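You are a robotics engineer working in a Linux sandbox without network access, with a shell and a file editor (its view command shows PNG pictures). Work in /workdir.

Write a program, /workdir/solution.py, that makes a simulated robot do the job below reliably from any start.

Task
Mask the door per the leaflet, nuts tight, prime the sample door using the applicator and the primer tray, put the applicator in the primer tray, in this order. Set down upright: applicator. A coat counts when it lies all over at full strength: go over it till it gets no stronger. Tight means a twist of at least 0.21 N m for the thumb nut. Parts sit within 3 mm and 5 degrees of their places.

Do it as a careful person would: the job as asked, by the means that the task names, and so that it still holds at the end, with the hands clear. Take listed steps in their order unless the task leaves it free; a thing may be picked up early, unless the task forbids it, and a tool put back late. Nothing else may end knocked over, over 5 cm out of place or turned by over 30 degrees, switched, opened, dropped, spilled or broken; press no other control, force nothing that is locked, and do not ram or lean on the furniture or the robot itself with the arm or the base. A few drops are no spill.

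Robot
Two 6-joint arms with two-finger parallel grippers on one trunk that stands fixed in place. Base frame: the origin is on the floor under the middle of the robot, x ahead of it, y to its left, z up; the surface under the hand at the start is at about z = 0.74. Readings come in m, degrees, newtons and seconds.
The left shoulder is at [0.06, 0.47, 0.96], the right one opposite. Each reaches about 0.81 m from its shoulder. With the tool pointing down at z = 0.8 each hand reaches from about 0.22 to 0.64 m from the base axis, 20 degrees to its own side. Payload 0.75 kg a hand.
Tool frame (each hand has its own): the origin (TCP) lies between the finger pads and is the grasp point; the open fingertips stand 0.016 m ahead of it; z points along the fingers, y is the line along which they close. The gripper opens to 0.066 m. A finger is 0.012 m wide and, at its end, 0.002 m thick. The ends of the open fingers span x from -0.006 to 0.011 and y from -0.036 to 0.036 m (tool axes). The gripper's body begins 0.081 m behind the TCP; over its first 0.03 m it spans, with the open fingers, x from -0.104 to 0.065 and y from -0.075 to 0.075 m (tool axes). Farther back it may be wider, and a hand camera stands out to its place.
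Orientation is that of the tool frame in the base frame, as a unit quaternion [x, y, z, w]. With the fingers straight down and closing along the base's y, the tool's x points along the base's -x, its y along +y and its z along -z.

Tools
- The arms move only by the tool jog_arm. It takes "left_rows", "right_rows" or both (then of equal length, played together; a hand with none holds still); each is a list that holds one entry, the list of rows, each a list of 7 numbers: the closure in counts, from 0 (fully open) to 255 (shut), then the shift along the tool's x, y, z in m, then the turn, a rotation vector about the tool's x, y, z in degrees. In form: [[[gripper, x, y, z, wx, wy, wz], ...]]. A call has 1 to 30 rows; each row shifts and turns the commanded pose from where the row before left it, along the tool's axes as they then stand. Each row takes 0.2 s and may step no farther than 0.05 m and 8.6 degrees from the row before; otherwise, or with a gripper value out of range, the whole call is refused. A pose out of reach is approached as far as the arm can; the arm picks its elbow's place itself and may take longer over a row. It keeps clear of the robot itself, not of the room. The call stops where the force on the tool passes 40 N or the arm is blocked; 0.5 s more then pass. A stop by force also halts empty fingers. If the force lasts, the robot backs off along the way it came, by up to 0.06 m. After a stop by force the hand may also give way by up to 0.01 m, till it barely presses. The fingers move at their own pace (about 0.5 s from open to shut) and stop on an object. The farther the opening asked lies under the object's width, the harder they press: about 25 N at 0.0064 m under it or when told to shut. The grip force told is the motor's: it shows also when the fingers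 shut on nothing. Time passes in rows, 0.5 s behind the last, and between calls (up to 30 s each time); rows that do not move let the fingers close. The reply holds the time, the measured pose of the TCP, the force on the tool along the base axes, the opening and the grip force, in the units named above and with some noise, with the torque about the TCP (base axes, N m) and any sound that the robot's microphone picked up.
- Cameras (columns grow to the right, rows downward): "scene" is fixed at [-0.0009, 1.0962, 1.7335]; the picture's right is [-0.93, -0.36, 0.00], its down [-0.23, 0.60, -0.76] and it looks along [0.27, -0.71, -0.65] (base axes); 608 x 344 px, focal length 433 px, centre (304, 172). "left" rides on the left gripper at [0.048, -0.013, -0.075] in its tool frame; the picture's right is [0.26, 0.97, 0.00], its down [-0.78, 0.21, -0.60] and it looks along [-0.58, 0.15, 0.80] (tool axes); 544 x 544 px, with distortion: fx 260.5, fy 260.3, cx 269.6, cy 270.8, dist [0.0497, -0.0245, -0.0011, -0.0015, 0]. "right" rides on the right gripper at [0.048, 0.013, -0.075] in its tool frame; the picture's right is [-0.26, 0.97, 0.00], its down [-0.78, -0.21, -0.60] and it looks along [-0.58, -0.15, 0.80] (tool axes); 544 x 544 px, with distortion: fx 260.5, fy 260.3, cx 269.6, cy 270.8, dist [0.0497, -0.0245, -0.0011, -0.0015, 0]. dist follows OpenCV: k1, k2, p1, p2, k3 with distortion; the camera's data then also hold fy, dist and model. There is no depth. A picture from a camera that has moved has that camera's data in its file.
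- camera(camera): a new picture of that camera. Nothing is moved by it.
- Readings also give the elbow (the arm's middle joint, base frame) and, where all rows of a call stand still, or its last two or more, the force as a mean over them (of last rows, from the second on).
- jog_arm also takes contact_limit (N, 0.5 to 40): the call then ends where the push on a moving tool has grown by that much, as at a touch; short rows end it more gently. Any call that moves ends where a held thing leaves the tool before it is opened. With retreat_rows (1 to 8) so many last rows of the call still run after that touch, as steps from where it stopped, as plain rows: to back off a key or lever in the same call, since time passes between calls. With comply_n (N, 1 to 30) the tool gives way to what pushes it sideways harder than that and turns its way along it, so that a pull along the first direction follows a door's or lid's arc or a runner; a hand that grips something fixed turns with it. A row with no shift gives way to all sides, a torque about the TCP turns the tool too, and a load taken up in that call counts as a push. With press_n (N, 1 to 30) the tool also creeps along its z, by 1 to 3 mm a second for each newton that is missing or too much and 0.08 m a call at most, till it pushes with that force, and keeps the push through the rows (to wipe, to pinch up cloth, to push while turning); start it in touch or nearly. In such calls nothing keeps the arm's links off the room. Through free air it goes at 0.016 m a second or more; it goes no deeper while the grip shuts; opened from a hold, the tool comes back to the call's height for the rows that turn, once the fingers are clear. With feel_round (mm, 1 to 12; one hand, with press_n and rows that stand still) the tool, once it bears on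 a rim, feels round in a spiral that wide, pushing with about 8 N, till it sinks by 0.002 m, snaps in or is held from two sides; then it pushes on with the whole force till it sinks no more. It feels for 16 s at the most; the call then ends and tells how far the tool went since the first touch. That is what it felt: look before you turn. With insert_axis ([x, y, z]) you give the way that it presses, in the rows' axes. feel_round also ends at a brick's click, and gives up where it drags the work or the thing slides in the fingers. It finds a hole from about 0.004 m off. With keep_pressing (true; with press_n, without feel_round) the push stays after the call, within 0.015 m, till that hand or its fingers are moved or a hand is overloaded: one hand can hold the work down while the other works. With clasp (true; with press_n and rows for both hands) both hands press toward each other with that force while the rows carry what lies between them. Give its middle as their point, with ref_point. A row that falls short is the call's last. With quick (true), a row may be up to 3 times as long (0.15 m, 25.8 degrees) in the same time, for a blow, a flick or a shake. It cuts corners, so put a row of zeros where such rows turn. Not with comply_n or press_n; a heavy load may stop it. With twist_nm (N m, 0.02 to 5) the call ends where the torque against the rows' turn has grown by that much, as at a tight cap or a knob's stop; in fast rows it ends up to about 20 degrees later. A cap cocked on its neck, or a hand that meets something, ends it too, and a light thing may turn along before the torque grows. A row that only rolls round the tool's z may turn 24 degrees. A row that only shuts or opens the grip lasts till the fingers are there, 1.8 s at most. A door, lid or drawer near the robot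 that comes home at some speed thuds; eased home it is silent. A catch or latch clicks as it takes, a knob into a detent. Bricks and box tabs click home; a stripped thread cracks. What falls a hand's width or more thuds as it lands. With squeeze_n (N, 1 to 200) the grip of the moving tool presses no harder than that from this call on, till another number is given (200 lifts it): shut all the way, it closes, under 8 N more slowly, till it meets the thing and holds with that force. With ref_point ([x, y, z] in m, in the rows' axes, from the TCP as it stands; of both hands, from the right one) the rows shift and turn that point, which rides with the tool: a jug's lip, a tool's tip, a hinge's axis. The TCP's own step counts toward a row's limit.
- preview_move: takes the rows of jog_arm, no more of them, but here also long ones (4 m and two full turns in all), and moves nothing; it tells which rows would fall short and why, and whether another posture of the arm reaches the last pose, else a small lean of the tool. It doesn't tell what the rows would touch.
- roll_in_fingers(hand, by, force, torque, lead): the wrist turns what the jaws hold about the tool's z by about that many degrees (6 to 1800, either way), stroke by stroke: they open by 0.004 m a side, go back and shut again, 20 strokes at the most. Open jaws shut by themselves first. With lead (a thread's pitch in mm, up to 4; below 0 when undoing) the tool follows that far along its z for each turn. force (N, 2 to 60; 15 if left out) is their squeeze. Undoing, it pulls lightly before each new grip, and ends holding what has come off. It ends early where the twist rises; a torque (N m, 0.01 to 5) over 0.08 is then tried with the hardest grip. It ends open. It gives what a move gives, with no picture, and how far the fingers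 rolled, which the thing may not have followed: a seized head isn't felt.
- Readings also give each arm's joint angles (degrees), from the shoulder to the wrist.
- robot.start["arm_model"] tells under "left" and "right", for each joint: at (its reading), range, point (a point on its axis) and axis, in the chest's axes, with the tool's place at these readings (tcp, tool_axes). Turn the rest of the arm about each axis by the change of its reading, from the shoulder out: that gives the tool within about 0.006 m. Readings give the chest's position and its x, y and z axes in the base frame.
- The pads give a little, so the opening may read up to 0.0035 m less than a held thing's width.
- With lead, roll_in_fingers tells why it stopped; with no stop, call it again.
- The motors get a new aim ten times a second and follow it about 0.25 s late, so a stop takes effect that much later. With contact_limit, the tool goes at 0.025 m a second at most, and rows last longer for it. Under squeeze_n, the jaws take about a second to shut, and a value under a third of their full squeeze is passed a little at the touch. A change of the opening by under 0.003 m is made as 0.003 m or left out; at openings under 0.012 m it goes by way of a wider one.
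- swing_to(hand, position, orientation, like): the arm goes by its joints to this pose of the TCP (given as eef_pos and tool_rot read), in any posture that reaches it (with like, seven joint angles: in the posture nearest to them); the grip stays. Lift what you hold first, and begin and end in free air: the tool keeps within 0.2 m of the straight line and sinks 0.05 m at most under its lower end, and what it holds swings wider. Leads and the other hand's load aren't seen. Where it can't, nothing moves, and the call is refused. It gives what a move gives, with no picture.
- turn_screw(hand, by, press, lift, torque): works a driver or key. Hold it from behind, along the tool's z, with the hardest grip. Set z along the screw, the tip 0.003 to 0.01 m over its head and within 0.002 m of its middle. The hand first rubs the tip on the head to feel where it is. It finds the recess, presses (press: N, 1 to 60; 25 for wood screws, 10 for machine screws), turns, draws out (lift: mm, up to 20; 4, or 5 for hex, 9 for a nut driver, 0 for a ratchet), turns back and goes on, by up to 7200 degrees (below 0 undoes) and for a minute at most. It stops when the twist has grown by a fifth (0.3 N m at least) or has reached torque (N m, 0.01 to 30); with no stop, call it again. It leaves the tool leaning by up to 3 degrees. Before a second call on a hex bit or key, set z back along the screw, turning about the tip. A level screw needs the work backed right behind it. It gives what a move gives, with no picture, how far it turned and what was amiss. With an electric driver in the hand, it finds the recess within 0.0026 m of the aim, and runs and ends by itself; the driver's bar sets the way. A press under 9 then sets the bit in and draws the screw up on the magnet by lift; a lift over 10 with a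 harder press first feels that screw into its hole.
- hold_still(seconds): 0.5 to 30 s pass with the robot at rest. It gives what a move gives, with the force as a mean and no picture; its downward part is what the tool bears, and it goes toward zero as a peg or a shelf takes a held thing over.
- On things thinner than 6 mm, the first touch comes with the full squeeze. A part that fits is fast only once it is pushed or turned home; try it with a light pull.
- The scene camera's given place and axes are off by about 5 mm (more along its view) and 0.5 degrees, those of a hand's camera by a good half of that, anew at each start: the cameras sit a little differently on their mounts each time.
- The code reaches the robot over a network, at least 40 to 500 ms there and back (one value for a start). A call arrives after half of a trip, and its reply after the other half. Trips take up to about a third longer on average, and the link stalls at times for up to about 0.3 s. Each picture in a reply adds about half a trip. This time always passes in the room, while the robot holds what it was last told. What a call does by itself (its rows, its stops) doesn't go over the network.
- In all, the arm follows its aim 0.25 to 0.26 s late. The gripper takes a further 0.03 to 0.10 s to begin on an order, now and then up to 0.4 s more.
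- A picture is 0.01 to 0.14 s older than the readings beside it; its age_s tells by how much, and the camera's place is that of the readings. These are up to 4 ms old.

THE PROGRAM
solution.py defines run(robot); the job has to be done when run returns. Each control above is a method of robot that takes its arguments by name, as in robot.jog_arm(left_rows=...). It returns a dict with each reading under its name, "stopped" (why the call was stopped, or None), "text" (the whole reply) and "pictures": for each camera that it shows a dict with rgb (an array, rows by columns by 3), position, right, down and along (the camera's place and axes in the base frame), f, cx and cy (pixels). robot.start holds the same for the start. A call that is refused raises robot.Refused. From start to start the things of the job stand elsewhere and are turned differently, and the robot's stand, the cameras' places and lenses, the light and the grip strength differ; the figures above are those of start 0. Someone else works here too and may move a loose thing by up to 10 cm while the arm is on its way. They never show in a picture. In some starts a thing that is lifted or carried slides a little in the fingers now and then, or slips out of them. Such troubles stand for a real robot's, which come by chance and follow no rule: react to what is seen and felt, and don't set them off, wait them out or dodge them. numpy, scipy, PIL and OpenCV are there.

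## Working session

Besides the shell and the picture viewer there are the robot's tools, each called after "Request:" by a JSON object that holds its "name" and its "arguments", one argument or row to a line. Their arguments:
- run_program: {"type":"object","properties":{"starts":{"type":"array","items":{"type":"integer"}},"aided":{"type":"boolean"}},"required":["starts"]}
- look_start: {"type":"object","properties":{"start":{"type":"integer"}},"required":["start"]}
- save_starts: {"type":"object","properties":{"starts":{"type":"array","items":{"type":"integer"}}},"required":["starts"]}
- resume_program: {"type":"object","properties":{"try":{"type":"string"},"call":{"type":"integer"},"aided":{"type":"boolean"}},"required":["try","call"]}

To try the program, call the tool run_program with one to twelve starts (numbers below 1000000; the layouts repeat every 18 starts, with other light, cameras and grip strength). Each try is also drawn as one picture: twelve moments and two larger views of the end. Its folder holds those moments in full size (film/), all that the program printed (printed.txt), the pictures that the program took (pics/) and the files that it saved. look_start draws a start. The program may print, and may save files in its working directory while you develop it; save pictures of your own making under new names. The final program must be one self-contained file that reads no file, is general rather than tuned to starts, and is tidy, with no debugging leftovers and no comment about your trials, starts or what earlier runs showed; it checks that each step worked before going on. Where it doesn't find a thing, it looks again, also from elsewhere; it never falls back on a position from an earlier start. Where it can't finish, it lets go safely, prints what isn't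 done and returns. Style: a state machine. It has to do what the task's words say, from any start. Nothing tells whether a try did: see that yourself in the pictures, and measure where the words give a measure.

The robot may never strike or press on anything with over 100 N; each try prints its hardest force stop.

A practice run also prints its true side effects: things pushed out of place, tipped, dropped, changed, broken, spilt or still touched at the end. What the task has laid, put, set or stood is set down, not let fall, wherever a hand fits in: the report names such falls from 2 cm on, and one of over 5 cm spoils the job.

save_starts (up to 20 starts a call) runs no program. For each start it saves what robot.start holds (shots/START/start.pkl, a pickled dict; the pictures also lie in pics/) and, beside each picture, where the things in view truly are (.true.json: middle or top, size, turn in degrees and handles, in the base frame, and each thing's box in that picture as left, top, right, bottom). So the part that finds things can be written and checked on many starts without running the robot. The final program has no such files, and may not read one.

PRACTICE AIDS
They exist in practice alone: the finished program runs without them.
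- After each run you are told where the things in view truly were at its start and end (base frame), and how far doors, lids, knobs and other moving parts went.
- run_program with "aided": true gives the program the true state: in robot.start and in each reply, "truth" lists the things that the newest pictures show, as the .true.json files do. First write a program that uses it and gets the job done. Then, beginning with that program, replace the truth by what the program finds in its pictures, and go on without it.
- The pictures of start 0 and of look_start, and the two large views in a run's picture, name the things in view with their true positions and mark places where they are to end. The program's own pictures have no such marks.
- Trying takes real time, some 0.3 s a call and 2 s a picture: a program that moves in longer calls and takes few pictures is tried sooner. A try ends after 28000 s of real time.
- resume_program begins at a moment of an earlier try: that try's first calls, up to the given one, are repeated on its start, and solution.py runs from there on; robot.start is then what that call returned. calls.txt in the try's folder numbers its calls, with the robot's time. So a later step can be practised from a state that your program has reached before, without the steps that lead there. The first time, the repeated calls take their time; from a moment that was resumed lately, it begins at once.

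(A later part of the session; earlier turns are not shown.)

```bash
cd /workdir; ls; ls src dev; wc -l src/*.py; cat dev/mk2.sh; cat src/a_geo.py src/b_shapes.py
```

```text
dev
mont.py
pics
runs
shots
solution.py
src
start0
view
dev:
base.py
cal.pkl
cam.pkl
e2.py
e3.py
e4.py
kin.py
lay.py
m1.py
m10.py
m11.py
m12.py
m13.py
m14.py
m15.py
m2.py
m3.py
m4.py
m5.py
m6.py
m7.py
m8.py
m9.py
mk.sh
mk2.sh
p1.py
p2.py
p3.py
plot.py
src_v1
t1.py
t10.py
t11.py
t12.py
t13.py
t14.py
t15.py
t16.py
t17.py
t18.py
t19.py
t2.py
t3.py
t4.py
t5.py
t6.py
t7.py
t8.py
t9.py
util.py
vis.py
x1.py
x10.py
x11.py
x12.py
x13.py
x14.py
x2.py
x3.py
x4.py
x5.py
x6.py
x7.py
x8.py
x9.py
x_cal.py
x_coat.py
x_log.py
y_log.py

src:
a_geo.py
b_shapes.py
c_eye.py
d_arm.py
e_bench.py
f_cell.py
g_job.py
  156 src/a_geo.py
   85 src/b_shapes.py
  216 src/c_eye.py
  230 src/d_arm.py
  265 src/e_bench.py
  272 src/f_cell.py
  389 src/g_job.py
 1613 total
#!/bin/bash
# concatenate source modules (and an experiment) into one program
cd /workdir; cat "$@" | grep -v -E '^from [a-z]_[a-z]+ import' > solution.py
"""Masks the sample door, tightens the thumb nuts, primes the panel and puts the applicator in the tray.

Lengths are in metres, angles in radians. The work frame has its origin on the table under the middle of
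the door, x away from the robot, y to its left and z up.
"""
import copy
import enum
import functools
import itertools

import cv2
import numpy as np
from scipy.optimize import least_squares
from scipy.spatial.transform import Rotation

DEG = np.pi / 180
UP = np.array([0.0, 0.0, 1.0])


class Trouble(Exception):
    """A step did not work out."""


# ---------------------------------------------------------------- geometry

def rot_x(a):
    c, s = np.cos(a), np.sin(a)
    return np.array([[1, 0, 0], [0, c, -s], [0, s, c]])


def rot_y(a):
    c, s = np.cos(a), np.sin(a)
    return np.array([[c, 0, s], [0, 1, 0], [-s, 0, c]])


def rot_z(a):
    c, s = np.cos(a), np.sin(a)
    return np.array([[c, -s, 0], [s, c, 0], [0, 0, 1]])


def frame(rot=np.eye(3), at=(0, 0, 0)):
    pose = np.eye(4)
    pose[:3, :3], pose[:3, 3] = rot, at
    return pose


def inverse(pose):
    return frame(pose[:3, :3].T, -pose[:3, :3].T @ pose[:3, 3])


def apply(pose, points):
    return np.asarray(points) @ pose[:3, :3].T + pose[:3, 3]


def turn_of(vector):
    return cv2.Rodrigues(np.asarray(vector, float))[0]


def vector_of(rot):
    return Rotation.from_matrix(rot).as_rotvec()


def nudged(pose, change):
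    """The pose shifted by change[:3] and turned by change[3:] about its own origin, in the outer axes."""
    return frame(turn_of(change[3:]) @ pose[:3, :3], pose[:3, 3] + change[:3])


def change_of(start, end):
    return np.r_[end[:3, 3] - start[:3, 3], vector_of(end[:3, :3] @ start[:3, :3].T)]


def shifted(pose, by):
    return frame(pose[:3, :3], pose[:3, 3] + by)


def line(start, end, step):
    """Poses along a straight move, a step apart."""
    change = change_of(start, end)
    count = 1 + int(max(np.linalg.norm(change[:3]), 0.15 * np.linalg.norm(change[3:])) / step)
    return [nudged(start, change * k / count) for k in range(1, count + 1)]


def spiral(radii, depths, turns):
    """Shifts that wind round the upright, eight to a turn, from the first radius and depth to the last."""
    part = np.linspace(0, 1, round(8 * turns))
    radius, angle = np.interp(part, (0, 1), radii), 2 * np.pi * turns * part
    return np.c_[radius * np.cos(angle), radius * np.sin(angle), -np.interp(part, (0, 1), depths)]


def yaw_of(pose):
    return np.arctan2(pose[1, 0], pose[0, 0])


def unit(vector):
    return vector / np.linalg.norm(vector, axis=-1, keepdims=True)


def pointing(heading, lean=0.0, bank=0.0):
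    """Tool axes: fingers down, leaning toward the heading, with the camera on the side they come from."""
    return rot_z(heading) @ rot_y(-lean) @ rot_x(bank) @ np.diag([-1.0, 1.0, -1.0])


# ---------------------------------------------------------------- kinematics, from the shoulder

UPPER_ARM, FOREARM, HAND_LENGTH = np.array([0.0595, 0.0, 0.3]), 0.3, 0.1998
UPPER_LENGTH, UPPER_BEND = np.linalg.norm(UPPER_ARM), np.arctan2(UPPER_ARM[0], UPPER_ARM[2])
JOINT_LOW = np.array([-120, -95, 28, -160, 14, -165]) * DEG
JOINT_HIGH = np.array([120, 66, 160, 160, 120, 165]) * DEG


def linkage(q):
    """The tool's pose, and a point on and the direction of each joint's axis."""
    r0 = rot_z(q[0])
    r1 = r0 @ rot_y(q[1])
    r2 = r1 @ rot_y(q[2])
    r3 = r2 @ rot_z(q[3])
    r4 = r3 @ rot_y(q[4])
    elbow = r1 @ UPPER_ARM
    wrist = elbow + FOREARM * r2[:, 2]
    points = np.array([np.zeros(3), np.zeros(3), elbow, wrist, wrist, wrist])
    axes = np.array([UP, r0[:, 1], r0[:, 1], r2[:, 2], r3[:, 1], r4[:, 2]])
    return frame(r4 @ rot_z(q[5]), wrist + HAND_LENGTH * r4[:, 2]), points, axes


def forward(q):
    return linkage(q)[0]


def jacobian(q):
    tool, points, axes = linkage(q)
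    return np.vstack([np.cross(axes, tool[:3, 3] - points).T, axes.T])


def backward(tool):
    """The joint angles for a pose of the tool, elbow up; None where it is too far."""
    wrist = tool[:3, 3] - HAND_LENGTH * tool[:3, 2]
    span = np.linalg.norm(wrist)
    if not 0.05 < span < UPPER_LENGTH + FOREARM:
        return None
    lift = np.arccos((UPPER_LENGTH ** 2 + span ** 2 - FOREARM ** 2) / (2 * UPPER_LENGTH * span))
    bend = np.arccos((span ** 2 - UPPER_LENGTH ** 2 - FOREARM ** 2) / (2 * UPPER_LENGTH * FOREARM))
    q0 = np.arctan2(wrist[1], wrist[0])
    q1 = np.arctan2(np.hypot(wrist[0], wrist[1]), wrist[2]) - lift - UPPER_BEND
    q2 = bend + UPPER_BEND
    m = (rot_z(q0) @ rot_y(q1 + q2)).T @ tool[:3, :3]
    return np.array([q0, q1, q2, np.arctan2(m[1, 2], m[0, 2]), np.arccos(np.clip(m[2, 2], -1, 1)),
                     np.arctan2(m[2, 1], -m[2, 0])])


def gravity_load(q):
    """Roughly the torque of the arm's own weight at each joint."""
    tool, points, axes = linkage(q)
    centres = np.array([points[2] / 2, (points[2] + points[3]) / 2, points[3] + 0.08 * tool[:3, 2]])
    carried = np.array([[7.8, 6.9, 7.8]] * 2 + [[0, 6.9, 7.8]] + [[0, 0, 7.8]] * 3)
    lever = carried @ centres - carried.sum(1)[:, None] * points
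    return lever[:, 0] * axes[:, 1] - lever[:, 1] * axes[:, 0]
from a_geo import *


# ---------------------------------------------------------------- shapes

def rectangle(length, width, x=0.0, y=0.0):
    return np.array([(-1, -1), (1, -1), (1, 1), (-1, 1)]) * (length / 2, width / 2) + (x, y)


def rounded(length, width, radius):
    turns = (np.arange(4)[:, None] + [0, 0.5, 1] + 2) * np.pi / 2
    arcs = radius * np.stack([np.cos(turns), np.sin(turns)], -1)
    return (rectangle(length - 2 * radius, width - 2 * radius)[:, None] + arcs).reshape(-1, 2)


def circle(diameter, x=0.0, y=0.0, corners=20):
    a = np.arange(corners) * 2 * np.pi / corners
    return np.c_[np.cos(a), np.sin(a)] * diameter / 2 + (x, y)


def edge(start, end, outward, face_a, face_b):
    """Samples along an edge: place, direction, the side away from the colour, and its two faces' normals."""
    count = max(1, int(np.linalg.norm(end - start) / 0.003))
    places = start + np.outer((np.arange(count) + 0.5) / count, end - start)
    return np.array([(p, unit(end - start), outward, face_a, face_b) for p in places])


def sides(polygon):
    """Each side of a polygon as its ends and its outward normal; a clockwise polygon is a hole."""
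    ends = np.c_[polygon, np.zeros(len(polygon))]
    return [(a, b, unit(np.cross(b - a, UP))) for a, b in zip(ends, np.roll(ends, -1, 0))]


def prism_edges(polygon, low, high, upright=True):
    walls = sides(polygon)
    found = []
    for (a, b, out), (_, _, before) in zip(walls, walls[-1:] + walls[:-1]):
        found.append(edge(a + high * UP, b + high * UP, out + UP, out, UP))
        found.append(edge(a + low * UP, b + low * UP, out - UP, out, -UP))
        if upright:
            found.append(edge(a + low * UP, a + high * UP, out + before, out, before))
    return np.concatenate(found)


def flat_edges(polygon, height):
    return np.concatenate([edge(a + height * UP, b + height * UP, out, UP, -UP) for a, b, out in sides(polygon)])


class Shape:
    """A thing of one colour made of upright prisms, each given as polygon, foot and top.

    Holes go through the first prism. Marks are further borders of the colour, lines are steps within it.
    """

    def __init__(self, colour, prisms, holes=(), marks=(), edges=None, lines=None):
        self.colour, self.prisms, self.lines = colour, prisms, lines
        outer = [prism_edges(*p) for p in prisms]
        self.solids = [e[:, 0] for e in outer]
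        self.edges = np.concatenate(outer) if edges is None else edges
        self.holes = np.array([(x, y, prisms[0][2] - PLATE) for x, y in holes] or [(0, 0, 0)])
        self.marks = [*marks, *(prism_edges(circle(0.009, x, y, 10)[::-1], *prisms[0][1:], False) for x, y in holes)]
        self.face = flat_edges(prisms[0][0], prisms[0][2])[:, 0]
        self.points = np.concatenate([s[::max(1, len(s) // 120)] for s in self.solids])
        self.boxes = [(np.r_[p.min(0), low], np.r_[p.max(0), high]) for p, low, high in prisms]


DOOR_TOP, PANEL_TOP, PLATE = 0.030, 0.024, 0.003
PANEL = np.array([0.090, 0.150])
POST_X, PIN_Y, PIN_TOP, STUD_TOP = 0.108, 0.100, 0.0465, 0.050
DOOR = Shape('wood', [(rectangle(0.180, 0.240), 0.012, DOOR_TOP)],
             edges=flat_edges(rectangle(0.179, 0.239), DOOR_TOP),
             lines=flat_edges(rectangle(*PANEL + 0.0005)[::-1], DOOR_TOP))
END_SHIELD = Shape('blue', [(rectangle(0.244, 0.050), 0.0015, PLATE), (rectangle(0.054, 0.013), PLATE, 0.021)],
                   [(x, 0) for x in (-POST_X, POST_X)])
HOLE_Y, HANDLE_Y = 0.0245, -0.0205
SIDE_SHIELD = Shape('orange', [(rectangle(0.250, 0.077), 0.0045, 2 * PLATE),
                               (rectangle(0.058, 0.014, 0, HANDLE_Y), 2 * PLATE, 0.022)],
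                    [(x, HOLE_Y) for x in (-PIN_Y, 0, PIN_Y)])
NUT = Shape('black', [(circle(0.0277), 0.0175, 0.028), (circle(0.0175), 0.0, 0.0175)],
            marks=[flat_edges(circle(0.0085, corners=12), 0.028)])
PAD = np.array([0.060, 0.040])
APPLICATOR = Shape('green', [(rectangle(*PAD), 0.010, 0.017), (rounded(0.044, 0.022, 0.004), 0.017, 0.0575)])
PRIMER, PRIMER_TOP = np.array([0.103, 0.093]), 0.010
TRAY = Shape('black', [(rounded(0.110, 0.100, 0.007), 0.002, 0.018)],
             marks=[prism_edges(rectangle(*PRIMER)[::-1], PRIMER_TOP - 0.0015, 0.018, False)])
```

```bash
cd /workdir; cat src/c_eye.py src/d_arm.py
```

```text
from b_shapes import *


# ---------------------------------------------------------------- seeing

def camera_pose(picture):
    u, _, vt = np.linalg.svd(np.c_[picture['right'], picture['down'], picture['along']])
    return frame(u @ vt, picture['position'])


def chroma(rgb):
    """Log ratios of red and of blue to green, and the brightness."""
    level = np.log(cv2.GaussianBlur(rgb.astype(np.float32), (0, 0), 0.8) + 8)
    return level[..., 0] - level[..., 1], level[..., 2] - level[..., 1], np.exp(level.mean(2)) - 8


def colour_cast(rgb):
    """The chroma and the brightness of the greys in a picture."""
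    red, blue, light = chroma(rgb)
    grey = (light > 62) & (light < 227) & (np.hypot(red, blue) < 0.25)
    greys = np.c_[red[grey], blue[grey], light[grey]]
    cast = np.median(greys, 0)
    for _ in range(3):
        cast = np.median(greys[np.linalg.norm(greys[:, :2] - cast[:2], axis=1) < 0.1], 0)
    return cast


def sample(image, pixels, outside=0, mode=cv2.INTER_LINEAR):
    pixels = pixels.astype(np.float32)
    return cv2.remap(image, pixels[..., 0], pixels[..., 1], mode, borderValue=outside)


def grown(mask, size):
    return cv2.dilate(mask.astype(np.uint8), np.ones((size, size), np.uint8)) > 0


class View:
    """A picture freed of lens distortion and colour cast, with its camera's pose in the work frame."""

    def __init__(self, picture, pose, cast):
        self.pose = pose
        self.focal = np.array([picture['f'], picture.get('fy', picture['f'])])
        self.centre = np.array([picture['cx'], picture['cy']])
        matrix = np.array([[self.focal[0], 0, self.centre[0]], [0, self.focal[1], self.centre[1]], [0, 0, 1]])
        self.size = picture['rgb'].shape[:2]
        maps = cv2.initUndistortRectifyMap(matrix, np.array(picture.get('dist', np.zeros(5)), float), None,
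                                           matrix, self.size[::-1], cv2.CV_32FC1)
        self.rgb = cv2.remap(picture['rgb'], *maps, cv2.INTER_CUBIC)
        self.blind = grown(cv2.remap(np.ones(self.size, np.uint8), *maps, cv2.INTER_NEAREST) == 0, 7)
        balanced = self.rgb * np.float32(np.exp([-cast[0], 0, -cast[1]]))
        r, g, b = cv2.split(balanced)
        self.contrast = {'wood': 0.6 * r + 0.4 * g, 'blue': b - r, 'orange': r - b, 'green': g - (r + b) / 2,
                         'black': -balanced.max(2)}
        red, blue, light = chroma(self.rgb)
        red, blue, warm = red - cast[0], blue - cast[1], red - blue - cast[0] + cast[1]
        wood = (warm > 0.16) & (warm < 0.7) & (blue < -0.1) & (red > -0.03) & (light > 70)
        if wood.any():
            wood &= light > 0.66 * np.percentile(light[wood], 70)
        plain = np.hypot(red, blue) < 0.3
        value = cv2.GaussianBlur(balanced, (0, 0), 0.8).max(2)
        lit = np.float32(value > 0.65 * cast[2]) + 0.01
        around = cv2.blur(value * lit, (121, 121)) / cv2.blur(lit, (121, 121))
        self.masks = {'wood': wood,
                      'black': plain & (value < np.maximum(0.78 * around, 0.45 * cast[2])),
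                      'orange': (blue < -0.25) & ((warm > 0.62) & (red > 0.2) & (light > 35) | (self.rgb[..., 0] > 240)),
                      'blue': (warm < -0.24) & (blue > 0.14) & (light > 45),
                      'green': (red + blue < -0.36) & (red < -0.2) & (light > 30),
                      'pale': plain & (light > 0.8 * cast[2])}
        self.dark = grown(~grown(~plain | (light > 58), 7), 9)

    def past(self, solids):
        """This view, taking what these bodies cover as unseen."""
        view = copy.copy(self)
        view.blind = self.blind | grown(self.cover(solids), 9)
        return view

    def hidden(self, colour):
        """Where a thing of this colour could be without showing."""
        return self.blind if colour in ('black', 'pale') else self.blind & ~self.masks[colour] | self.dark

    def project(self, points):
        """Pixels and depths of points."""
        seen = (points - self.pose[:3, 3]) @ self.pose[:3, :3]
        return seen[..., :2] / np.maximum(seen[..., 2:], 1e-4) * self.focal + self.centre, seen[..., 2]

    def cover(self, solids):
        """The mask of convex bodies, each given by points on its edges."""
        mask = np.zeros(self.size, np.uint8)
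        for solid in solids:
            pixels, depth = self.project(solid)
            pixels = pixels[(depth > 0.004) & (np.abs(pixels).max(1) < 20000)]
            if len(pixels) > 2:
                cv2.fillConvexPoly(mask, cv2.convexHull(np.round(pixels * 8).astype(np.int32)), 1, shift=3)
        return mask > 0

    def outline(self, edges, pose):
        """Of these edge samples, those on the outline: their places, pixels and outward normals."""
        eye = apply(inverse(pose), self.pose[:3, 3]) - edges[:, 0]
        edges = edges[(eye * edges[:, 3]).sum(1) * (eye * edges[:, 4]).sum(1) < 0]
        pixels, depth = self.project(apply(pose, edges[:, 0]))
        along, outward = (self.project(apply(pose, edges[:, 0] + 1e-4 * edges[:, k]))[0] - pixels for k in (1, 2))
        normals = unit(along[:, ::-1] * (1, -1) + 1e-12)
        normals *= np.sign((normals * outward).sum(1))[:, None]
        inside = (depth > 0.02) & (pixels > 4).all(1) & (pixels < np.array(self.size[::-1]) - 5).all(1)
        return edges[inside, 0], pixels[inside], normals[inside]

    def match(self, shape, pose, reach):
        """Pairs samples of the shape's outline with the nearest edges of its colour.

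        Gives the places on the shape, the pixels found, the normals, and how many samples should show.
        """
        def across(pixels, steps):
            return pixels[:, None] + np.asarray(steps, float)[:, None] * normals[:, None]

        places, pixels, normals = self.outline(shape.edges, pose)
        if len(places) and len(shape.solids) > 1:
            body = self.cover([apply(pose, s) for s in shape.solids]).astype(np.float32)
            clear = sample(body, across(pixels, [2.5]))[:, 0] < 0.5
            places, pixels, normals = places[clear], pixels[clear], normals[clear]
        extras = [self.outline(mark, pose) for mark in shape.marks] if reach <= 4 else []
        searched = len(places) + sum(len(e[0]) for e in extras)
        if shape.lines is not None and reach <= 4:
            extras.append(self.outline(shape.lines, pose))
        places, pixels, normals = (np.concatenate(x) for x in zip((places, pixels, normals), *extras))
        if not len(places):
            return places, pixels, normals, 0
        hidden, colour = (m.astype(np.float32) for m in (self.hidden(shape.colour), self.masks[shape.colour]))
        due = (sample(hidden, across(pixels, [-3, 0, 3]), 1).max(1) < 0.01).sum()
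        steps = np.arange(-reach - 2, reach + 3.0)
        inside = sample(colour, across(pixels, steps)) > 0.5
        contrast = self.contrast[shape.colour]
        ends = inside[:, :-3] & inside[:, 1:-2] & ~inside[:, 2:-1] & ~inside[:, 3:]
        if shape.colour == 'black':  # it may gleam and its shadow is as dark, so only sharp edges tell
            value = 20 - sample(contrast, across(pixels, steps))
            rise = value[:, 3:] / value[:, :-3]
            ends = (rise > 1.2) & (rise == cv2.dilate(rise, np.ones((1, 5), np.uint8)))
        distance = np.where(ends, steps[1:-2] + 0.5, 1e3)
        distance = distance[np.arange(len(places)), np.abs(distance).argmin(1)]
        distance[searched:] = np.where(inside[searched:, reach - 1], 0, 1e3)
        good = distance < 1e3
        pixels = pixels + (good * distance)[:, None] * normals
        good &= sample(hidden, across(pixels, [-3, 0, 3]), 1).max(1) < 0.01
        steps = np.arange(-4, 4.01, 0.25)
        profile = sum(sample(contrast, across(pixels + k * normals[:, ::-1] * (1, -1), steps), mode=cv2.INTER_CUBIC)
                      for k in (-0.8, 0, 0.8)) / 3
        slope = profile[:, :-4] - profile[:, 4:]
        good &= slope.max(1) > 6
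        slope = np.maximum(slope - 0.5 * slope.max(1, keepdims=True), 0)
        pixels = pixels + (slope @ steps[2:-2] / (slope.sum(1) + 1e-9))[:, None] * normals
        return places[good], pixels[good], normals[good], due


class Fit:
    """The pose at which a shape's outline lies on the edges of its colour in some views.

    The spread tells how far the guess may be off, along and about the given axes.
    """

    def __init__(self, shape, guess, views, spread, reaches=(16, 8, 4, 3), axes=np.eye(3)):
        self.pose, self.count, self.share = guess, 0, 0.0
        scaled = np.kron(np.eye(2), axes) / spread
        prior = scaled @ scaled.T
        for reach in np.repeat(reaches, 2):
            matches = [view.match(shape, self.pose, reach) for view in views]
            if sum(len(m[0]) for m in matches) < 8:
                return
            scale = max(0.5, reach / 6)
            for _ in range(4):
                misses, slopes = (np.concatenate(x) for x in zip(*map(self.misfit, views, matches)))
                weighted = slopes.T / (scale ** 2 + misses ** 2)
                self.information = weighted @ slopes
                pull = weighted @ misses + prior @ change_of(guess, self.pose)
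                self.pose = nudged(self.pose, -np.linalg.solve(self.information + prior, pull))
        self.count = int((np.abs(misses) < 1.2).sum())
        self.share = self.count / max(1, sum(m[3] for m in matches))

    def misfit(self, view, match):
        places, found, normals, _ = match
        points = apply(self.pose, places)
        pixels, depth = view.project(points)
        pull = np.c_[normals * view.focal, -((pixels - view.centre) * normals).sum(1)] / depth[:, None]
        pull = pull @ view.pose[:3, :3].T
        return ((pixels - found) * normals).sum(1), np.c_[pull, np.cross(points - self.pose[:3, 3], pull)]


def evidence(views, colour, height, low, high, cell):
    """A map of a level plane: up to 1 where the views show the colour, down to -1 where they show another."""
    grid = np.stack(np.meshgrid(*(np.arange(a, b, cell) for a, b in zip(low, high)), [height], indexing='ij'), -1)
    votes, voters = np.zeros((2,) + grid.shape[:2], np.float32)
    for view in views:
        pixels, depth = view.project(grid[:, :, 0])
        seen = (depth > 0.03) & (sample(view.hidden(colour).astype(np.float32), pixels, 1) < 0.5)
        votes += seen * (2 * sample(view.masks[colour].astype(np.float32), pixels) - 1)
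        voters += seen
    return votes / np.maximum(voters, 1)


def best_places(views, colour, polygon, height, low, high, yaws, count, cell=0.003):
    """Where on a level plane the colour best fills the polygon and ends at its rim: scores and poses."""
    chart = evidence(views, colour, height, low, high, cell)
    half = int(np.linalg.norm(polygon, axis=1).max() / cell) + 5
    scores = []
    for yaw in yaws:
        inner = np.zeros((2 * half + 1,) * 2, np.uint8)
        corners = polygon @ rot_z(yaw)[:2, :2].T / cell + half
        cv2.fillConvexPoly(inner, np.round(corners[:, ::-1] * 8).astype(np.int32), 1, shift=3)
        rim = grown(inner, 7) & ~grown(inner, 3)
        pattern = 0.65 * inner / inner.sum() - 0.35 * rim / rim.sum()
        scores.append(cv2.filter2D(chart, -1, pattern.astype(np.float32), borderType=cv2.BORDER_CONSTANT))
    best, turn = np.max(scores, 0), np.argmax(scores, 0)
    found = []
    for _ in range(count):
        i, j = np.unravel_index(best.argmax(), best.shape)
        found.append((best[i, j], frame(rot_z(yaws[turn[i, j]]), (low[0] + i * cell, low[1] + j * cell, 0))))
        cv2.circle(best, (int(j), int(i)), int(0.7 * np.ptp(polygon, axis=0).min() / cell), -1.0, -1)
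    return found
from c_eye import *


# ---------------------------------------------------------------- one arm

OPEN_WIDTH = 0.066


def lofted(sections, spacing):
    """Points on the skin of a body along the tool's z, given by sections (z, x0, x1, y0, y1)."""
    sections = np.array(sections)
    points = []
    for near, far in zip(sections, sections[1:]):
        for z, x0, x1, y0, y1 in np.linspace(near, far, 2 + int(abs(far[0] - near[0]) / spacing)):
            xs, ys = (np.linspace(a, b, 2 + int((b - a) / spacing)) for a, b in ((x0, x1), (y0, y1)))
            points += [(x, y, z) for x in xs for y in ys if x in (x0, x1) or y in (y0, y1) or z == sections[0, 0]]
    return np.unique(np.round(points, 5), axis=0)


FINGER = lofted([(0.016, -0.003, 0.009, 0.0, 0.003), (-0.036, -0.014, 0.018, 0.002, 0.028)], 0.006)
KNUCKLE = lofted([(-0.036, -0.014, 0.018, 0.002, 0.028), (-0.050, -0.017, 0.031, 0.003, 0.031),
                  (-0.081, -0.021, 0.026, 0.004, 0.035)], 0.012)
BODY = np.concatenate([lofted([(near, *span), (far, *span)], 0.018) for near, far, *span in (
    (-0.081, -0.105, -0.024, 0.024, -0.075, 0.075), (-0.081, -0.150, -0.104, -0.030, -0.026, 0.026),
    (-0.070, -0.105, 0.030, 0.065, -0.030, 0.030), (-0.105, -0.230, -0.030, 0.030, -0.030, 0.030))])


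def finger_solids(width):
    return [(part + (0, width / 2, 0)) * (1, side, 1) for part in (FINGER, KNUCKLE) for side in (1, -1)]


@functools.lru_cache(None)
def hand_points(width):
    """Points on the hand, each with the room that it wants besides as a fourth number."""
    parts = zip(finger_solids(width) + [BODY], (0, 0, 0.003, 0.003, 0.007))
    return np.concatenate([np.c_[points, np.full(len(points), room)] for points, room in parts])


def closure_for(width):
    return int(np.clip(round(255 * (1 - width / OPEN_WIDTH)), 0, 255))


class Arm:
    """An arm with its hand camera: corrects its readings by a calibration and leads its joints past friction."""

    # Joint zeros, shoulder place and tilt, camera mount, sag of the joints under load.
    USUAL = np.r_[np.zeros(17), np.array([0, -0.02, -0.09, -0.19, -0.09, 0]) * DEG]
    SPREAD = np.r_[np.array([3, 1.5, 1, 3, 2, 2.5]) * DEG, 0.03, 0.03, 0.005, [0.5 * DEG] * 2,
                   [0.004] * 3, [0.25 * DEG] * 3, np.array([1e-3, 0.03, 0.08, 0.15, 0.1, 1e-3]) * DEG]
    GIVE = np.array([0.45, 0.41, 0.23, 2.0, 0.62, 0.0]) * DEG  # of the joints' drives, per newton metre

    def __init__(self, robot, name, base):
        self.robot, self.name = robot, name
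        self.side = 1 if name == 'left' else -1
        self.shoulder = np.array(robot.start['arm_model'][name]['point'][1])
        self.base = base
        self.errors = self.USUAL.copy()
        self.sightings = []
        self.closure = self.closure_sent = 0
        self.parked = False
        self.load = self.grasp = self.hold = None
        self.note(robot.start)
        picture = robot.start['pictures'][name]
        self.mount = inverse(forward(self.read)) @ inverse(self.root) @ camera_pose(picture)
        self.cast = colour_cast(picture['rgb'])
        self.aim = self.read.copy()

    def note(self, reply):
        """Takes in the readings of a reply, merging the joint angles and the pose for their digits."""
        self.reply = reply
        self.root = frame(np.array(reply['chest axes']).T, reply['chest position']) @ frame(at=self.shoulder)
        q = np.delete(reply[f'{self.name}_joint angles'], 2) * DEG * np.where([1, 0, 0, 1, 0, 1], -self.side, 1)
        tool = frame(Rotation.from_quat(reply[f'{self.name}_tool_rot']).as_matrix(), reply[f'{self.name}_eef_pos'])
        weight = np.repeat([10.0, 0.9], 3)
        slopes = jacobian(q) * weight[:, None]
        miss = change_of(forward(q), inverse(self.root) @ tool) * weight
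        self.read = q + np.linalg.solve(slopes.T @ slopes + np.eye(6), slopes.T @ miss)
        self.width = reply[f'{self.name}_width']

    # -- calibration

    def true_joints(self, read, errors):
        return read + errors[:6] + errors[17:] * gravity_load(read)

    def true_root(self, errors):
        return nudged(self.base @ self.root, np.r_[errors[6:11], 0])

    def tool_at(self, read, errors=None):
        errors = self.errors if errors is None else errors
        return self.true_root(errors) @ forward(self.true_joints(read, errors))

    def camera_at(self, read, errors=None):
        errors = self.errors if errors is None else errors
        return self.tool_at(read, errors) @ nudged(self.mount, errors[11:17])

    @property
    def tool(self):
        return self.tool_at(self.read)

    def solve(self, tool, leeway=0.0):
        """The readings at which the tool truly has this pose; None where the arm cannot get there."""
        q = backward(inverse(self.true_root(self.errors)) @ tool)
        if q is None:
            return None
        read = 2 * q - self.true_joints(q, self.errors)
        return read if (read > JOINT_LOW - leeway).all() and (read < JOINT_HIGH + leeway).all() else None

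    def calibrate(self):
        """Fits the errors of the arm and its camera to all its sightings of the door."""
        def misses(scaled):
            errors = self.USUAL + scaled * self.SPREAD
            return np.concatenate([scaled] + [weight @ change_of(np.eye(4), self.camera_at(read, errors) @ door)
                                              for read, door, weight in self.sightings])

        result = least_squares(misses, (self.errors - self.USUAL) / self.SPREAD, loss='soft_l1', f_scale=2, max_nfev=15)
        self.errors = self.USUAL + result.x * self.SPREAD

    def sight(self, view, fit):
        doubt = 4 * np.linalg.inv(fit.information + np.eye(6)) + np.diag(np.repeat([2e-4, 8e-4], 3) ** 2)
        self.sightings.append((view.read, inverse(view.pose) @ fit.pose, np.linalg.cholesky(np.linalg.inv(doubt)).T))
        self.calibrate()

    def look(self):
        picture = self.robot.camera(camera=self.name)['pictures'][self.name]
        read = backward(inverse(self.root) @ camera_pose(picture) @ inverse(self.mount))
        view = View(picture, self.camera_at(read), self.cast)
        view.read = read
        return view.past([apply(self.tool_at(read), s) for s in finger_solids(self.width)])

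    # -- motion

    def slack(self, q):
        """How far the command lies from each joint when its friction bears nothing."""
        load = gravity_load(q)
        return np.array([0, 0.17 - 0.185 * load[1], -0.15, -load[3], -0.11 - 0.5 * load[4], 0]) * DEG

    def breakaway(self, q, way):
        """How much farther it must lie for the joint to move this way."""
        load = gravity_load(q)[1]
        rising, falling = [0.16, 0.35 + 0.066 * load, 0.38, 0.18, 0.25, 0.08], [0.17, 0.3 + 0.15 * load, 0.42, 0.18, 0.26, 0.08]
        return way * np.where(way > 0, rising, falling) * DEG

    def strain(self):
        """How far the command lies beyond the slack, judged from the motors' force."""
        _, points, axes = linkage(self.read)
        force = self.reply.get(f'{self.name}_mean force', self.reply[f'{self.name}_contact_force'])
        return -(np.cross(axes, points[3] - points) @ force + axes @ self.reply[f'{self.name}_ft_torque']) * self.GIVE

    def send(self, aims):
        """Plays commanded joint angles as rows, after the fingers have gone to their closure."""
        rows, last = [[self.closure] + [0.0] * 6] * (self.closure != self.closure_sent), forward(self.aim)
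        for aim in aims:
            step = inverse(last) @ forward(aim)
            turn = vector_of(step[:3, :3])
            parts = 1 + int(max(np.linalg.norm(step[:3, 3]) / 0.049, np.linalg.norm(turn) / (8.5 * DEG)))
            for k in range(parts):
                shift = turn_of(-turn * k / parts) @ step[:3, 3] / parts
                rows.append([self.closure, *np.round(np.r_[shift, turn / parts / DEG], 7).tolist()])
            last = last @ step
        self.aim, self.closure_sent, self.parked = np.array(aims[-1]), self.closure, False
        for k in range(0, len(rows), 30):
            self.note(self.robot.jog_arm(**{f'{self.name}_rows': [rows[k:k + 30]]}))
            if self.reply['stopped']:
                self.aim = self.read.copy()
                raise Trouble(f'the {self.name} arm was stopped: {self.reply["stopped"]}')

    def led(self, path):
        """The commands that take the joints through these readings."""
        aims, far, way = [], self.read, np.zeros(6)
        for q in path:
            way = np.where(np.abs(q - far) > 0.06 * DEG, np.sign(q - far), way)
            far = np.where((q - far) * way > 0, q, far)
            aims.append(q + self.slack(q) + self.breakaway(q, way))
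        return aims

    def play(self, path, rest=True, free=True):
        """Moves through joint readings, one a row; at rest no joint is left creeping.

        Only in free air does the motors' force tell where the command stands.
        """
        if free:
            self.aim = self.read + self.slack(self.read) + self.strain()
        aims = self.led(path)
        if rest:
            aims += [aims[-1]] * 2 + [path[-1] + self.slack(path[-1])] * 4
        self.send(aims)

    def swing(self, stops, pace=1.0, rest=True):
        """Goes by the joints from stop to stop, easing into each."""
        path = []
        for start, end in zip([self.read, *stops], stops):
            places = [forward(q)[:3, 3] for q in np.linspace(start, end, 9)]
            length = np.linalg.norm(np.diff(places, axis=0), axis=1).sum()
            count = 2 + int(max(length / 0.028, np.abs(end - start).max() / (5 * DEG)) / pace)
            path += list(start + np.outer(1 - np.cos(np.arange(1, count + 1) * np.pi / count), end - start) / 2)
        self.play(path, rest)

    def trace(self, poses, **options):
        """Moves the tool through these poses, one a row."""
        path = [self.solve(pose, 6 * DEG) for pose in poses]
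        if any(q is None for q in path):
            raise Trouble(f'the {self.name} arm does not reach')
        self.play(path, **options)

    def glide(self, end, step=0.006, **options):
        self.trace(line(self.tool, end, step), **options)

    def settle(self, goal, tolerance, point=np.zeros(3), swivel=0.03, tries=6):
        """Corrects with as few joints as will do, till a point that rides with the tool is at its place.

        An error of heading counts as a shift at the swivel's distance.
        """
        weight = np.array([1, 1, 0.5, 0.035, 0.035, swivel])
        for _ in range(tries):
            tool = self.tool
            miss = change_of(tool @ frame(at=point), goal @ frame(at=point)) * weight
            if np.linalg.norm(miss) < tolerance:
                return True
            slopes = np.array([change_of(tool @ frame(at=point), self.tool_at(self.read + 1e-4 * e) @ frame(at=point))
                               for e in np.eye(6)]).T * 1e4 * weight[:, None]
            options = []
            for used in itertools.product((0, 1), (0, 1) if abs(miss[2]) > 0.0015 else (0,), *[(0, 1)] * 4):
                step = np.linalg.lstsq(slopes * used, miss, rcond=1e-6)[0] * used
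                options.append((np.sum((slopes @ step - miss) ** 2) + sum(used) * 0.00025 ** 2, step))
            self.play([self.read + min(options, key=lambda option: option[0])[1]])
        return False

    def grip(self, width):
        self.closure = closure_for(width)
        self.send([self.aim] * 2)
```

```bash
cd /workdir; cat src/e_bench.py
```

```text
from d_arm import *


# ---------------------------------------------------------------- things and the room between them

class Grasp:
    """A way to hold a thing: the tool's pose in the thing's frame, and the thing's width there."""

    def __init__(self, kind, heading, lean, span, drawback):
        axes = pointing(heading, lean)
        self.tool = frame(axes, kind.grip - axes @ kind.pad)
        self.heading, self.lean, self.span = heading, lean, span
        self.opening = min(OPEN_WIDTH, span + 0.022)
        self.cost = drawback + 0.5 * (lean / (45 * DEG)) ** 2


class Kind:
    """A sort of thing. The pad point of the fingers goes to its grip point; it looks the same after a period."""

    def __init__(self, name, count, shape, period, grip=None, pad=None, ways=()):
        self.name, self.count, self.shape, self.period = name, count, shape, period
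        self.grip, self.pad = np.array(grip), np.array(pad)
        self.grasps = sorted((Grasp(self, heading * DEG, lean * DEG, span, drawback) for heading, span, drawback in ways
                              for lean in range(-42, 57, 7)), key=lambda grasp: grasp.cost)

    def alike(self, pose, period=None):
        """This pose turned about its upright by each number of periods."""
        return [pose @ frame(rot_z(turn)) for turn in np.arange(0, 359 * DEG, period or self.period or 20 * DEG)]


END = Kind('end shield', 2, END_SHIELD, 180 * DEG, (0, 0, 0.013), (0.003, 0, 0.012), [(0, 0.013, 0)])
SIDE = Kind('side shield', 2, SIDE_SHIELD, 360 * DEG, (0, HANDLE_Y, 0.015), (0.003, 0, 0.012),
            [(0, 0.014, 0), (180, 0.014, 0)])
THUMB_NUT = Kind('thumb nut', 2, NUT, 0, (0, 0, 0.0228), (0.002, 0, 0.008), [(0, 0.0277, 0)])
PAD_TOOL = Kind('applicator', 1, APPLICATOR, 180 * DEG, (0, 0, 0.040), (0.003, 0, 0.004),
                [(0, 0.022, 0), (90, 0.044, 0.3)])
PRIMER_TRAY = Kind('primer tray', 1, TRAY, 180 * DEG)
KINDS = (SIDE, END, PAD_TOOL, PRIMER_TRAY, THUMB_NUT)


class Thing:
    def __init__(self, kind, pose):
        self.kind, self.pose = kind, pose
        self.mounted = self.wet = False

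    def solids(self):
        return [apply(self.pose, solid) for solid in self.kind.shape.solids]

    def boxes(self):
        return [(self.pose, low, high) for low, high in self.kind.shape.boxes]


class Space:
    """The room over the table that some boxes leave; each box is a pose with a low and a high corner."""

    def __init__(self, boxes):
        self.boxes = boxes
        self.axes = np.array([pose[:3, :3] for pose, _, _ in boxes])
        self.middles = np.array([apply(pose, np.add(low, high) / 2) for pose, low, high in boxes])
        self.halves = np.array([np.subtract(high, low) / 2 for _, low, high in boxes])
        self.extents = np.einsum('bij,bj->bi', np.abs(self.axes), self.halves) + 0.04

    def clearance(self, pose, points, table=True):
        """The least gap, up to 0.03, that these points leave beyond the room they want."""
        room, points = points[:, 3], apply(pose, points[:, :3])
        gap = min(0.03, (points[:, 2] - room).min()) if table else 0.03
        near = ((self.middles + self.extents > points.min(0)) & (self.middles - self.extents < points.max(0))).all(1)
        for axes, middle, half in zip(self.axes[near], self.middles[near], self.halves[near]):
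            beyond = np.abs((points - middle) @ axes) - half
            distance = np.linalg.norm(np.maximum(beyond, 0), axis=1) + np.minimum(beyond.max(1), 0)
            gap = min(gap, (distance - room).min())
        return gap


def fixed_boxes(base):
    """The jig with its door and posts, and the robot's own stand."""
    boxes = [(np.eye(4), (-0.120, -0.125, 0), (0.120, 0.125, 0.012)),
             (np.eye(4), (-0.098, -0.125, 0), (0.098, 0.125, DOOR_TOP)),
             (base, (-0.3, -0.6, 0.5), (0.19, 0.6, 0.82))]
    for x, y in itertools.product((-POST_X, POST_X), (-PIN_Y, 0, PIN_Y)):
        boxes += [(frame(at=(x, y, 0)), (-0.009, -0.009, 0), (0.009, 0.009, DOOR_TOP)),
                  (frame(at=(x, y, 0)), (-0.004, -0.004, 0), (0.004, 0.004, STUD_TOP))]
    return boxes


# ---------------------------------------------------------------- finding

TABLE_LOW, TABLE_HIGH = np.array([-0.23, -0.58]), np.array([0.40, 0.68])


def filled(shape, pose, views):
    """The share of a shape's visible area that has its colour."""
    right = total = 0
    for view in views:
        area = ~grown(~view.cover([apply(pose, s) for s in shape.solids]), 3) & ~view.hidden(shape.colour)
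        if shape.colour == 'black':
            area &= ~view.cover([apply(pose, shape.face)])
        right, total = right + (area & view.masks[shape.colour]).sum(), total + area.sum()
    return (right + 20) / (total + 20)


def refit(kind, guess, views, reaches=(16, 8, 4, 3)):
    """The fit of a thing that rests near this pose, or None if the views do not show it there."""
    fit = Fit(kind.shape, guess, views, [0.02, 0.02, 0.001, 0.005, 0.005, 0.2 if kind.period else 1e-4], reaches)
    fit.fill = filled(kind.shape, fit.pose, views)
    return fit if fit.count >= 12 and fit.share > 0.35 and fit.fill > 0.65 else None


def clearest(views, point, count):
    """The nearest views that show this point."""
    def shows(view):
        pixel, depth = view.project(point)
        return depth > 0.05 and sample(view.blind.astype(np.float32), pixel[None, None], 1)[0, 0] < 0.5

    return sorted(filter(shows, views), key=lambda view: np.linalg.norm(view.pose[:3, 3] - point))[:count]


def locate(kind, views, others, low=TABLE_LOW, high=TABLE_HIGH, floor=0.0):
    """Fits of the things of a kind that the views show standing on a floor, apart from the others; best first."""
    colour, (polygon, _, level) = kind.shape.colour, kind.shape.prisms[0]
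    if kind is PRIMER_TRAY:
        colour, polygon, level = 'pale', rectangle(0.096, 0.086), PRIMER_TOP
    yaws = np.arange(0, 180, 4) * DEG if kind.period else [0.0]
    fits, middle = [], np.array([[0, 0, level - 0.001, 0]])
    for score, guess in best_places(views, colour, polygon, floor + level, low, high, yaws, 5 if kind.period else 16):
        guess = shifted(guess, floor * UP)
        near = clearest(views, apply(guess, level * UP), 5)
        if score > 0.25 and near and others.clearance(guess, middle, False) > 0:
            turns = np.arange(0, max(kind.period, 1) - 0.1, np.pi / 2 if kind is PRIMER_TRAY else np.pi)
            tried = [refit(kind, guess @ frame(rot_z(turn)), near) for turn in turns]
            fit = max(filter(None, tried), key=lambda fit: fit.count, default=None)
            if fit and others.clearance(fit.pose, middle, False) > 0 and np.linalg.norm((fit.pose - guess)[:3, 3]) < 0.025:
                fits.append(fit)
                others = Space(others.boxes + Thing(kind, fit.pose).boxes())
    return sorted(fits, key=lambda fit: -fit.share * fit.fill)


def leaflet_boxes(views):
    """The leaflet leans back from the pale strip at its foot."""
    _, foot = best_places(views, 'pale', rectangle(0.012, 0.42), 0.006, (0.15, -0.42), (0.36, 0.42),
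                          np.arange(-20, 21, 2) * DEG, 1)[0]
    return [(foot @ frame(rot_y(27 * DEG)), (-0.012, -0.23, 0), (0.1, 0.23, 0.31))]


# ---------------------------------------------------------------- planning

REGRASP_COST = 2.8
CRUISE_HEIGHT = 0.068  # clears any loose thing, wherever it may have been moved


def effort(read):
    """Grows as joints come near their limits."""
    if read is None:
        return np.inf
    margin = np.minimum(read - JOINT_LOW, JOINT_HIGH - read) / DEG
    return (np.exp(-margin / 12) + 2 * np.exp(-margin / 4)).sum()


def backed_off(tool):
    return shifted(tool, 0.02 * UP - 0.045 * tool[:3, 2])


def strain_at(arm, tool):
    """How awkward it is to work with the tool at this pose; infinite where the arm cannot."""
    cost = effort(arm.solve(tool)) if tool[2, 2] < -0.3 else np.inf
    return cost if cost < np.inf and arm.solve(shifted(tool, 0.03 * UP)) is not None else np.inf


def tightness(tool, opening, space):
    """How cramped the open hand is on its way to this pose; infinite where it would touch something."""
    hand, back = hand_points(opening), backed_off(tool)
    gap = space.clearance(tool, hand)
    if gap > 0.001:
        gap = min(gap, space.clearance((tool + back) / 2, hand), space.clearance(back, hand))
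    return np.exp(-gap / 0.003) if gap > 0.001 else np.inf


def cheapest(options, surcharge):
    """Of options that begin with their cost, the one that costs least with its surcharge; None if none will do."""
    best = (np.inf,)
    for option in sorted(options, key=lambda option: option[0]):
        if option[0] >= best[0]:
            break
        total = option[0] + surcharge(*option[1:])
        if total < best[0]:
            best = (total, *option[1:])
    return best if best[0] < np.inf else None


class Station:
    """Where a thing is to be worked with: choices, each a list of its poses that all have to be within reach."""

    def __init__(self, choices, space):
        self.choices, self.space = choices, space
        self.known = {}

    def best(self, arm, grasp):
        """The cost and the poses of the choice that is easiest with this arm and grasp."""
        if (arm, grasp) not in self.known:
            options = [(max(strain_at(arm, pose @ grasp.tool) for pose in poses), poses) for poses in self.choices]
            self.known[arm, grasp] = cheapest(options, lambda poses: max(
                tightness(pose @ grasp.tool, grasp.opening, self.space) for pose in poses)) or (np.inf, None)
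        return self.known[arm, grasp]


def best_leg(arms, kind, stations, later=()):
    """Cost, arm and grasp that serve these stations best without letting go, and the later ones if they can."""
    best = np.inf, None, None
    for grasp, arm in itertools.product(kind.grasps, arms):
        cost = grasp.cost
        for station, most in [(s, np.inf) for s in stations] + [(s, REGRASP_COST) for s in later]:
            if cost < best[0]:
                cost += min(most, station.best(arm, grasp)[0])
        if cost < best[0]:
            best = cost, arm, grasp
    return best


def heading_to(arm, point):
    x, y, _ = point - arm.true_root(arm.errors)[:3, 3]
    return np.arctan2(y, x)


def sighted(arm, axes, target, distance):
    """The tool's pose with these axes at which its camera sees the target past the fingers."""
    return frame(axes, target - axes @ (arm.mount[:3, 3] + distance * np.array([-0.28, 0, 0.96])))


def viewpoint(arm, space, target, distance, lean=10 * DEG, swerve=0.0):
    """A free pose for a look at the target, as near as can be to this lean and this swerve from the arm's line."""
    options = []
    for more, turn in itertools.product(np.arange(-20, 46, 10) * DEG, np.arange(-80, 81, 20) * DEG):
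        tool = sighted(arm, pointing(heading_to(arm, target) + swerve + turn, lean + more), target, distance)
        options.append((effort(arm.solve(tool)) + more ** 2 + 0.5 * turn ** 2, tool))
    best = cheapest(options, lambda tool: 0 if space.clearance(tool, hand_points(OPEN_WIDTH)) > 0.025 else np.inf)


def raised(arm, tool, height):
    """The readings for the tool at this height, drawn in toward the shoulder as far as need be."""
    inward = -rot_z(heading_to(arm, tool[:3, 3]))[:, 0]
    for pull in (0, 0.015, 0.03, 0.06, 0.1):
        read = arm.solve(shifted(tool, max(0, height - tool[2, 3]) * UP + pull * inward), 4 * DEG)
        if read is not None:
            return read
    return None


def route(arm, goal, space, points):
    """The lowest way to a pose on which these points of the tool and its load stay clear, as joint readings."""
    start, end = arm.tool, raised(arm, goal, 0)
    if end is None:
        raise Trouble(f'the {arm.name} arm does not reach')
    wanted = min(0.02, space.clearance(start, points) - 0.002, space.clearance(goal, points) - 0.002)
    hang = max(tool[2, 3] - apply(tool, points[:, :3])[:, 2].min() for tool in (start, goal))
    for height in np.arange(CRUISE_HEIGHT + hang, 0.42, 0.02):
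        vias = [raised(arm, tool, height) for tool in (start, goal) if tool[2, 3] < height]
        if any(via is None for via in vias):
            continue
        stops = [arm.read, *vias, end]
        path = np.concatenate([np.linspace(a, b, 3 + int(np.abs(b - a).max() / (2.5 * DEG)))
                               for a, b in zip(stops, stops[1:])])
        if all(space.clearance(arm.tool_at(read), points) >= wanted for read in path):
            return stops[1:]
    raise Trouble(f'there is no free way for the {arm.name} arm')
```

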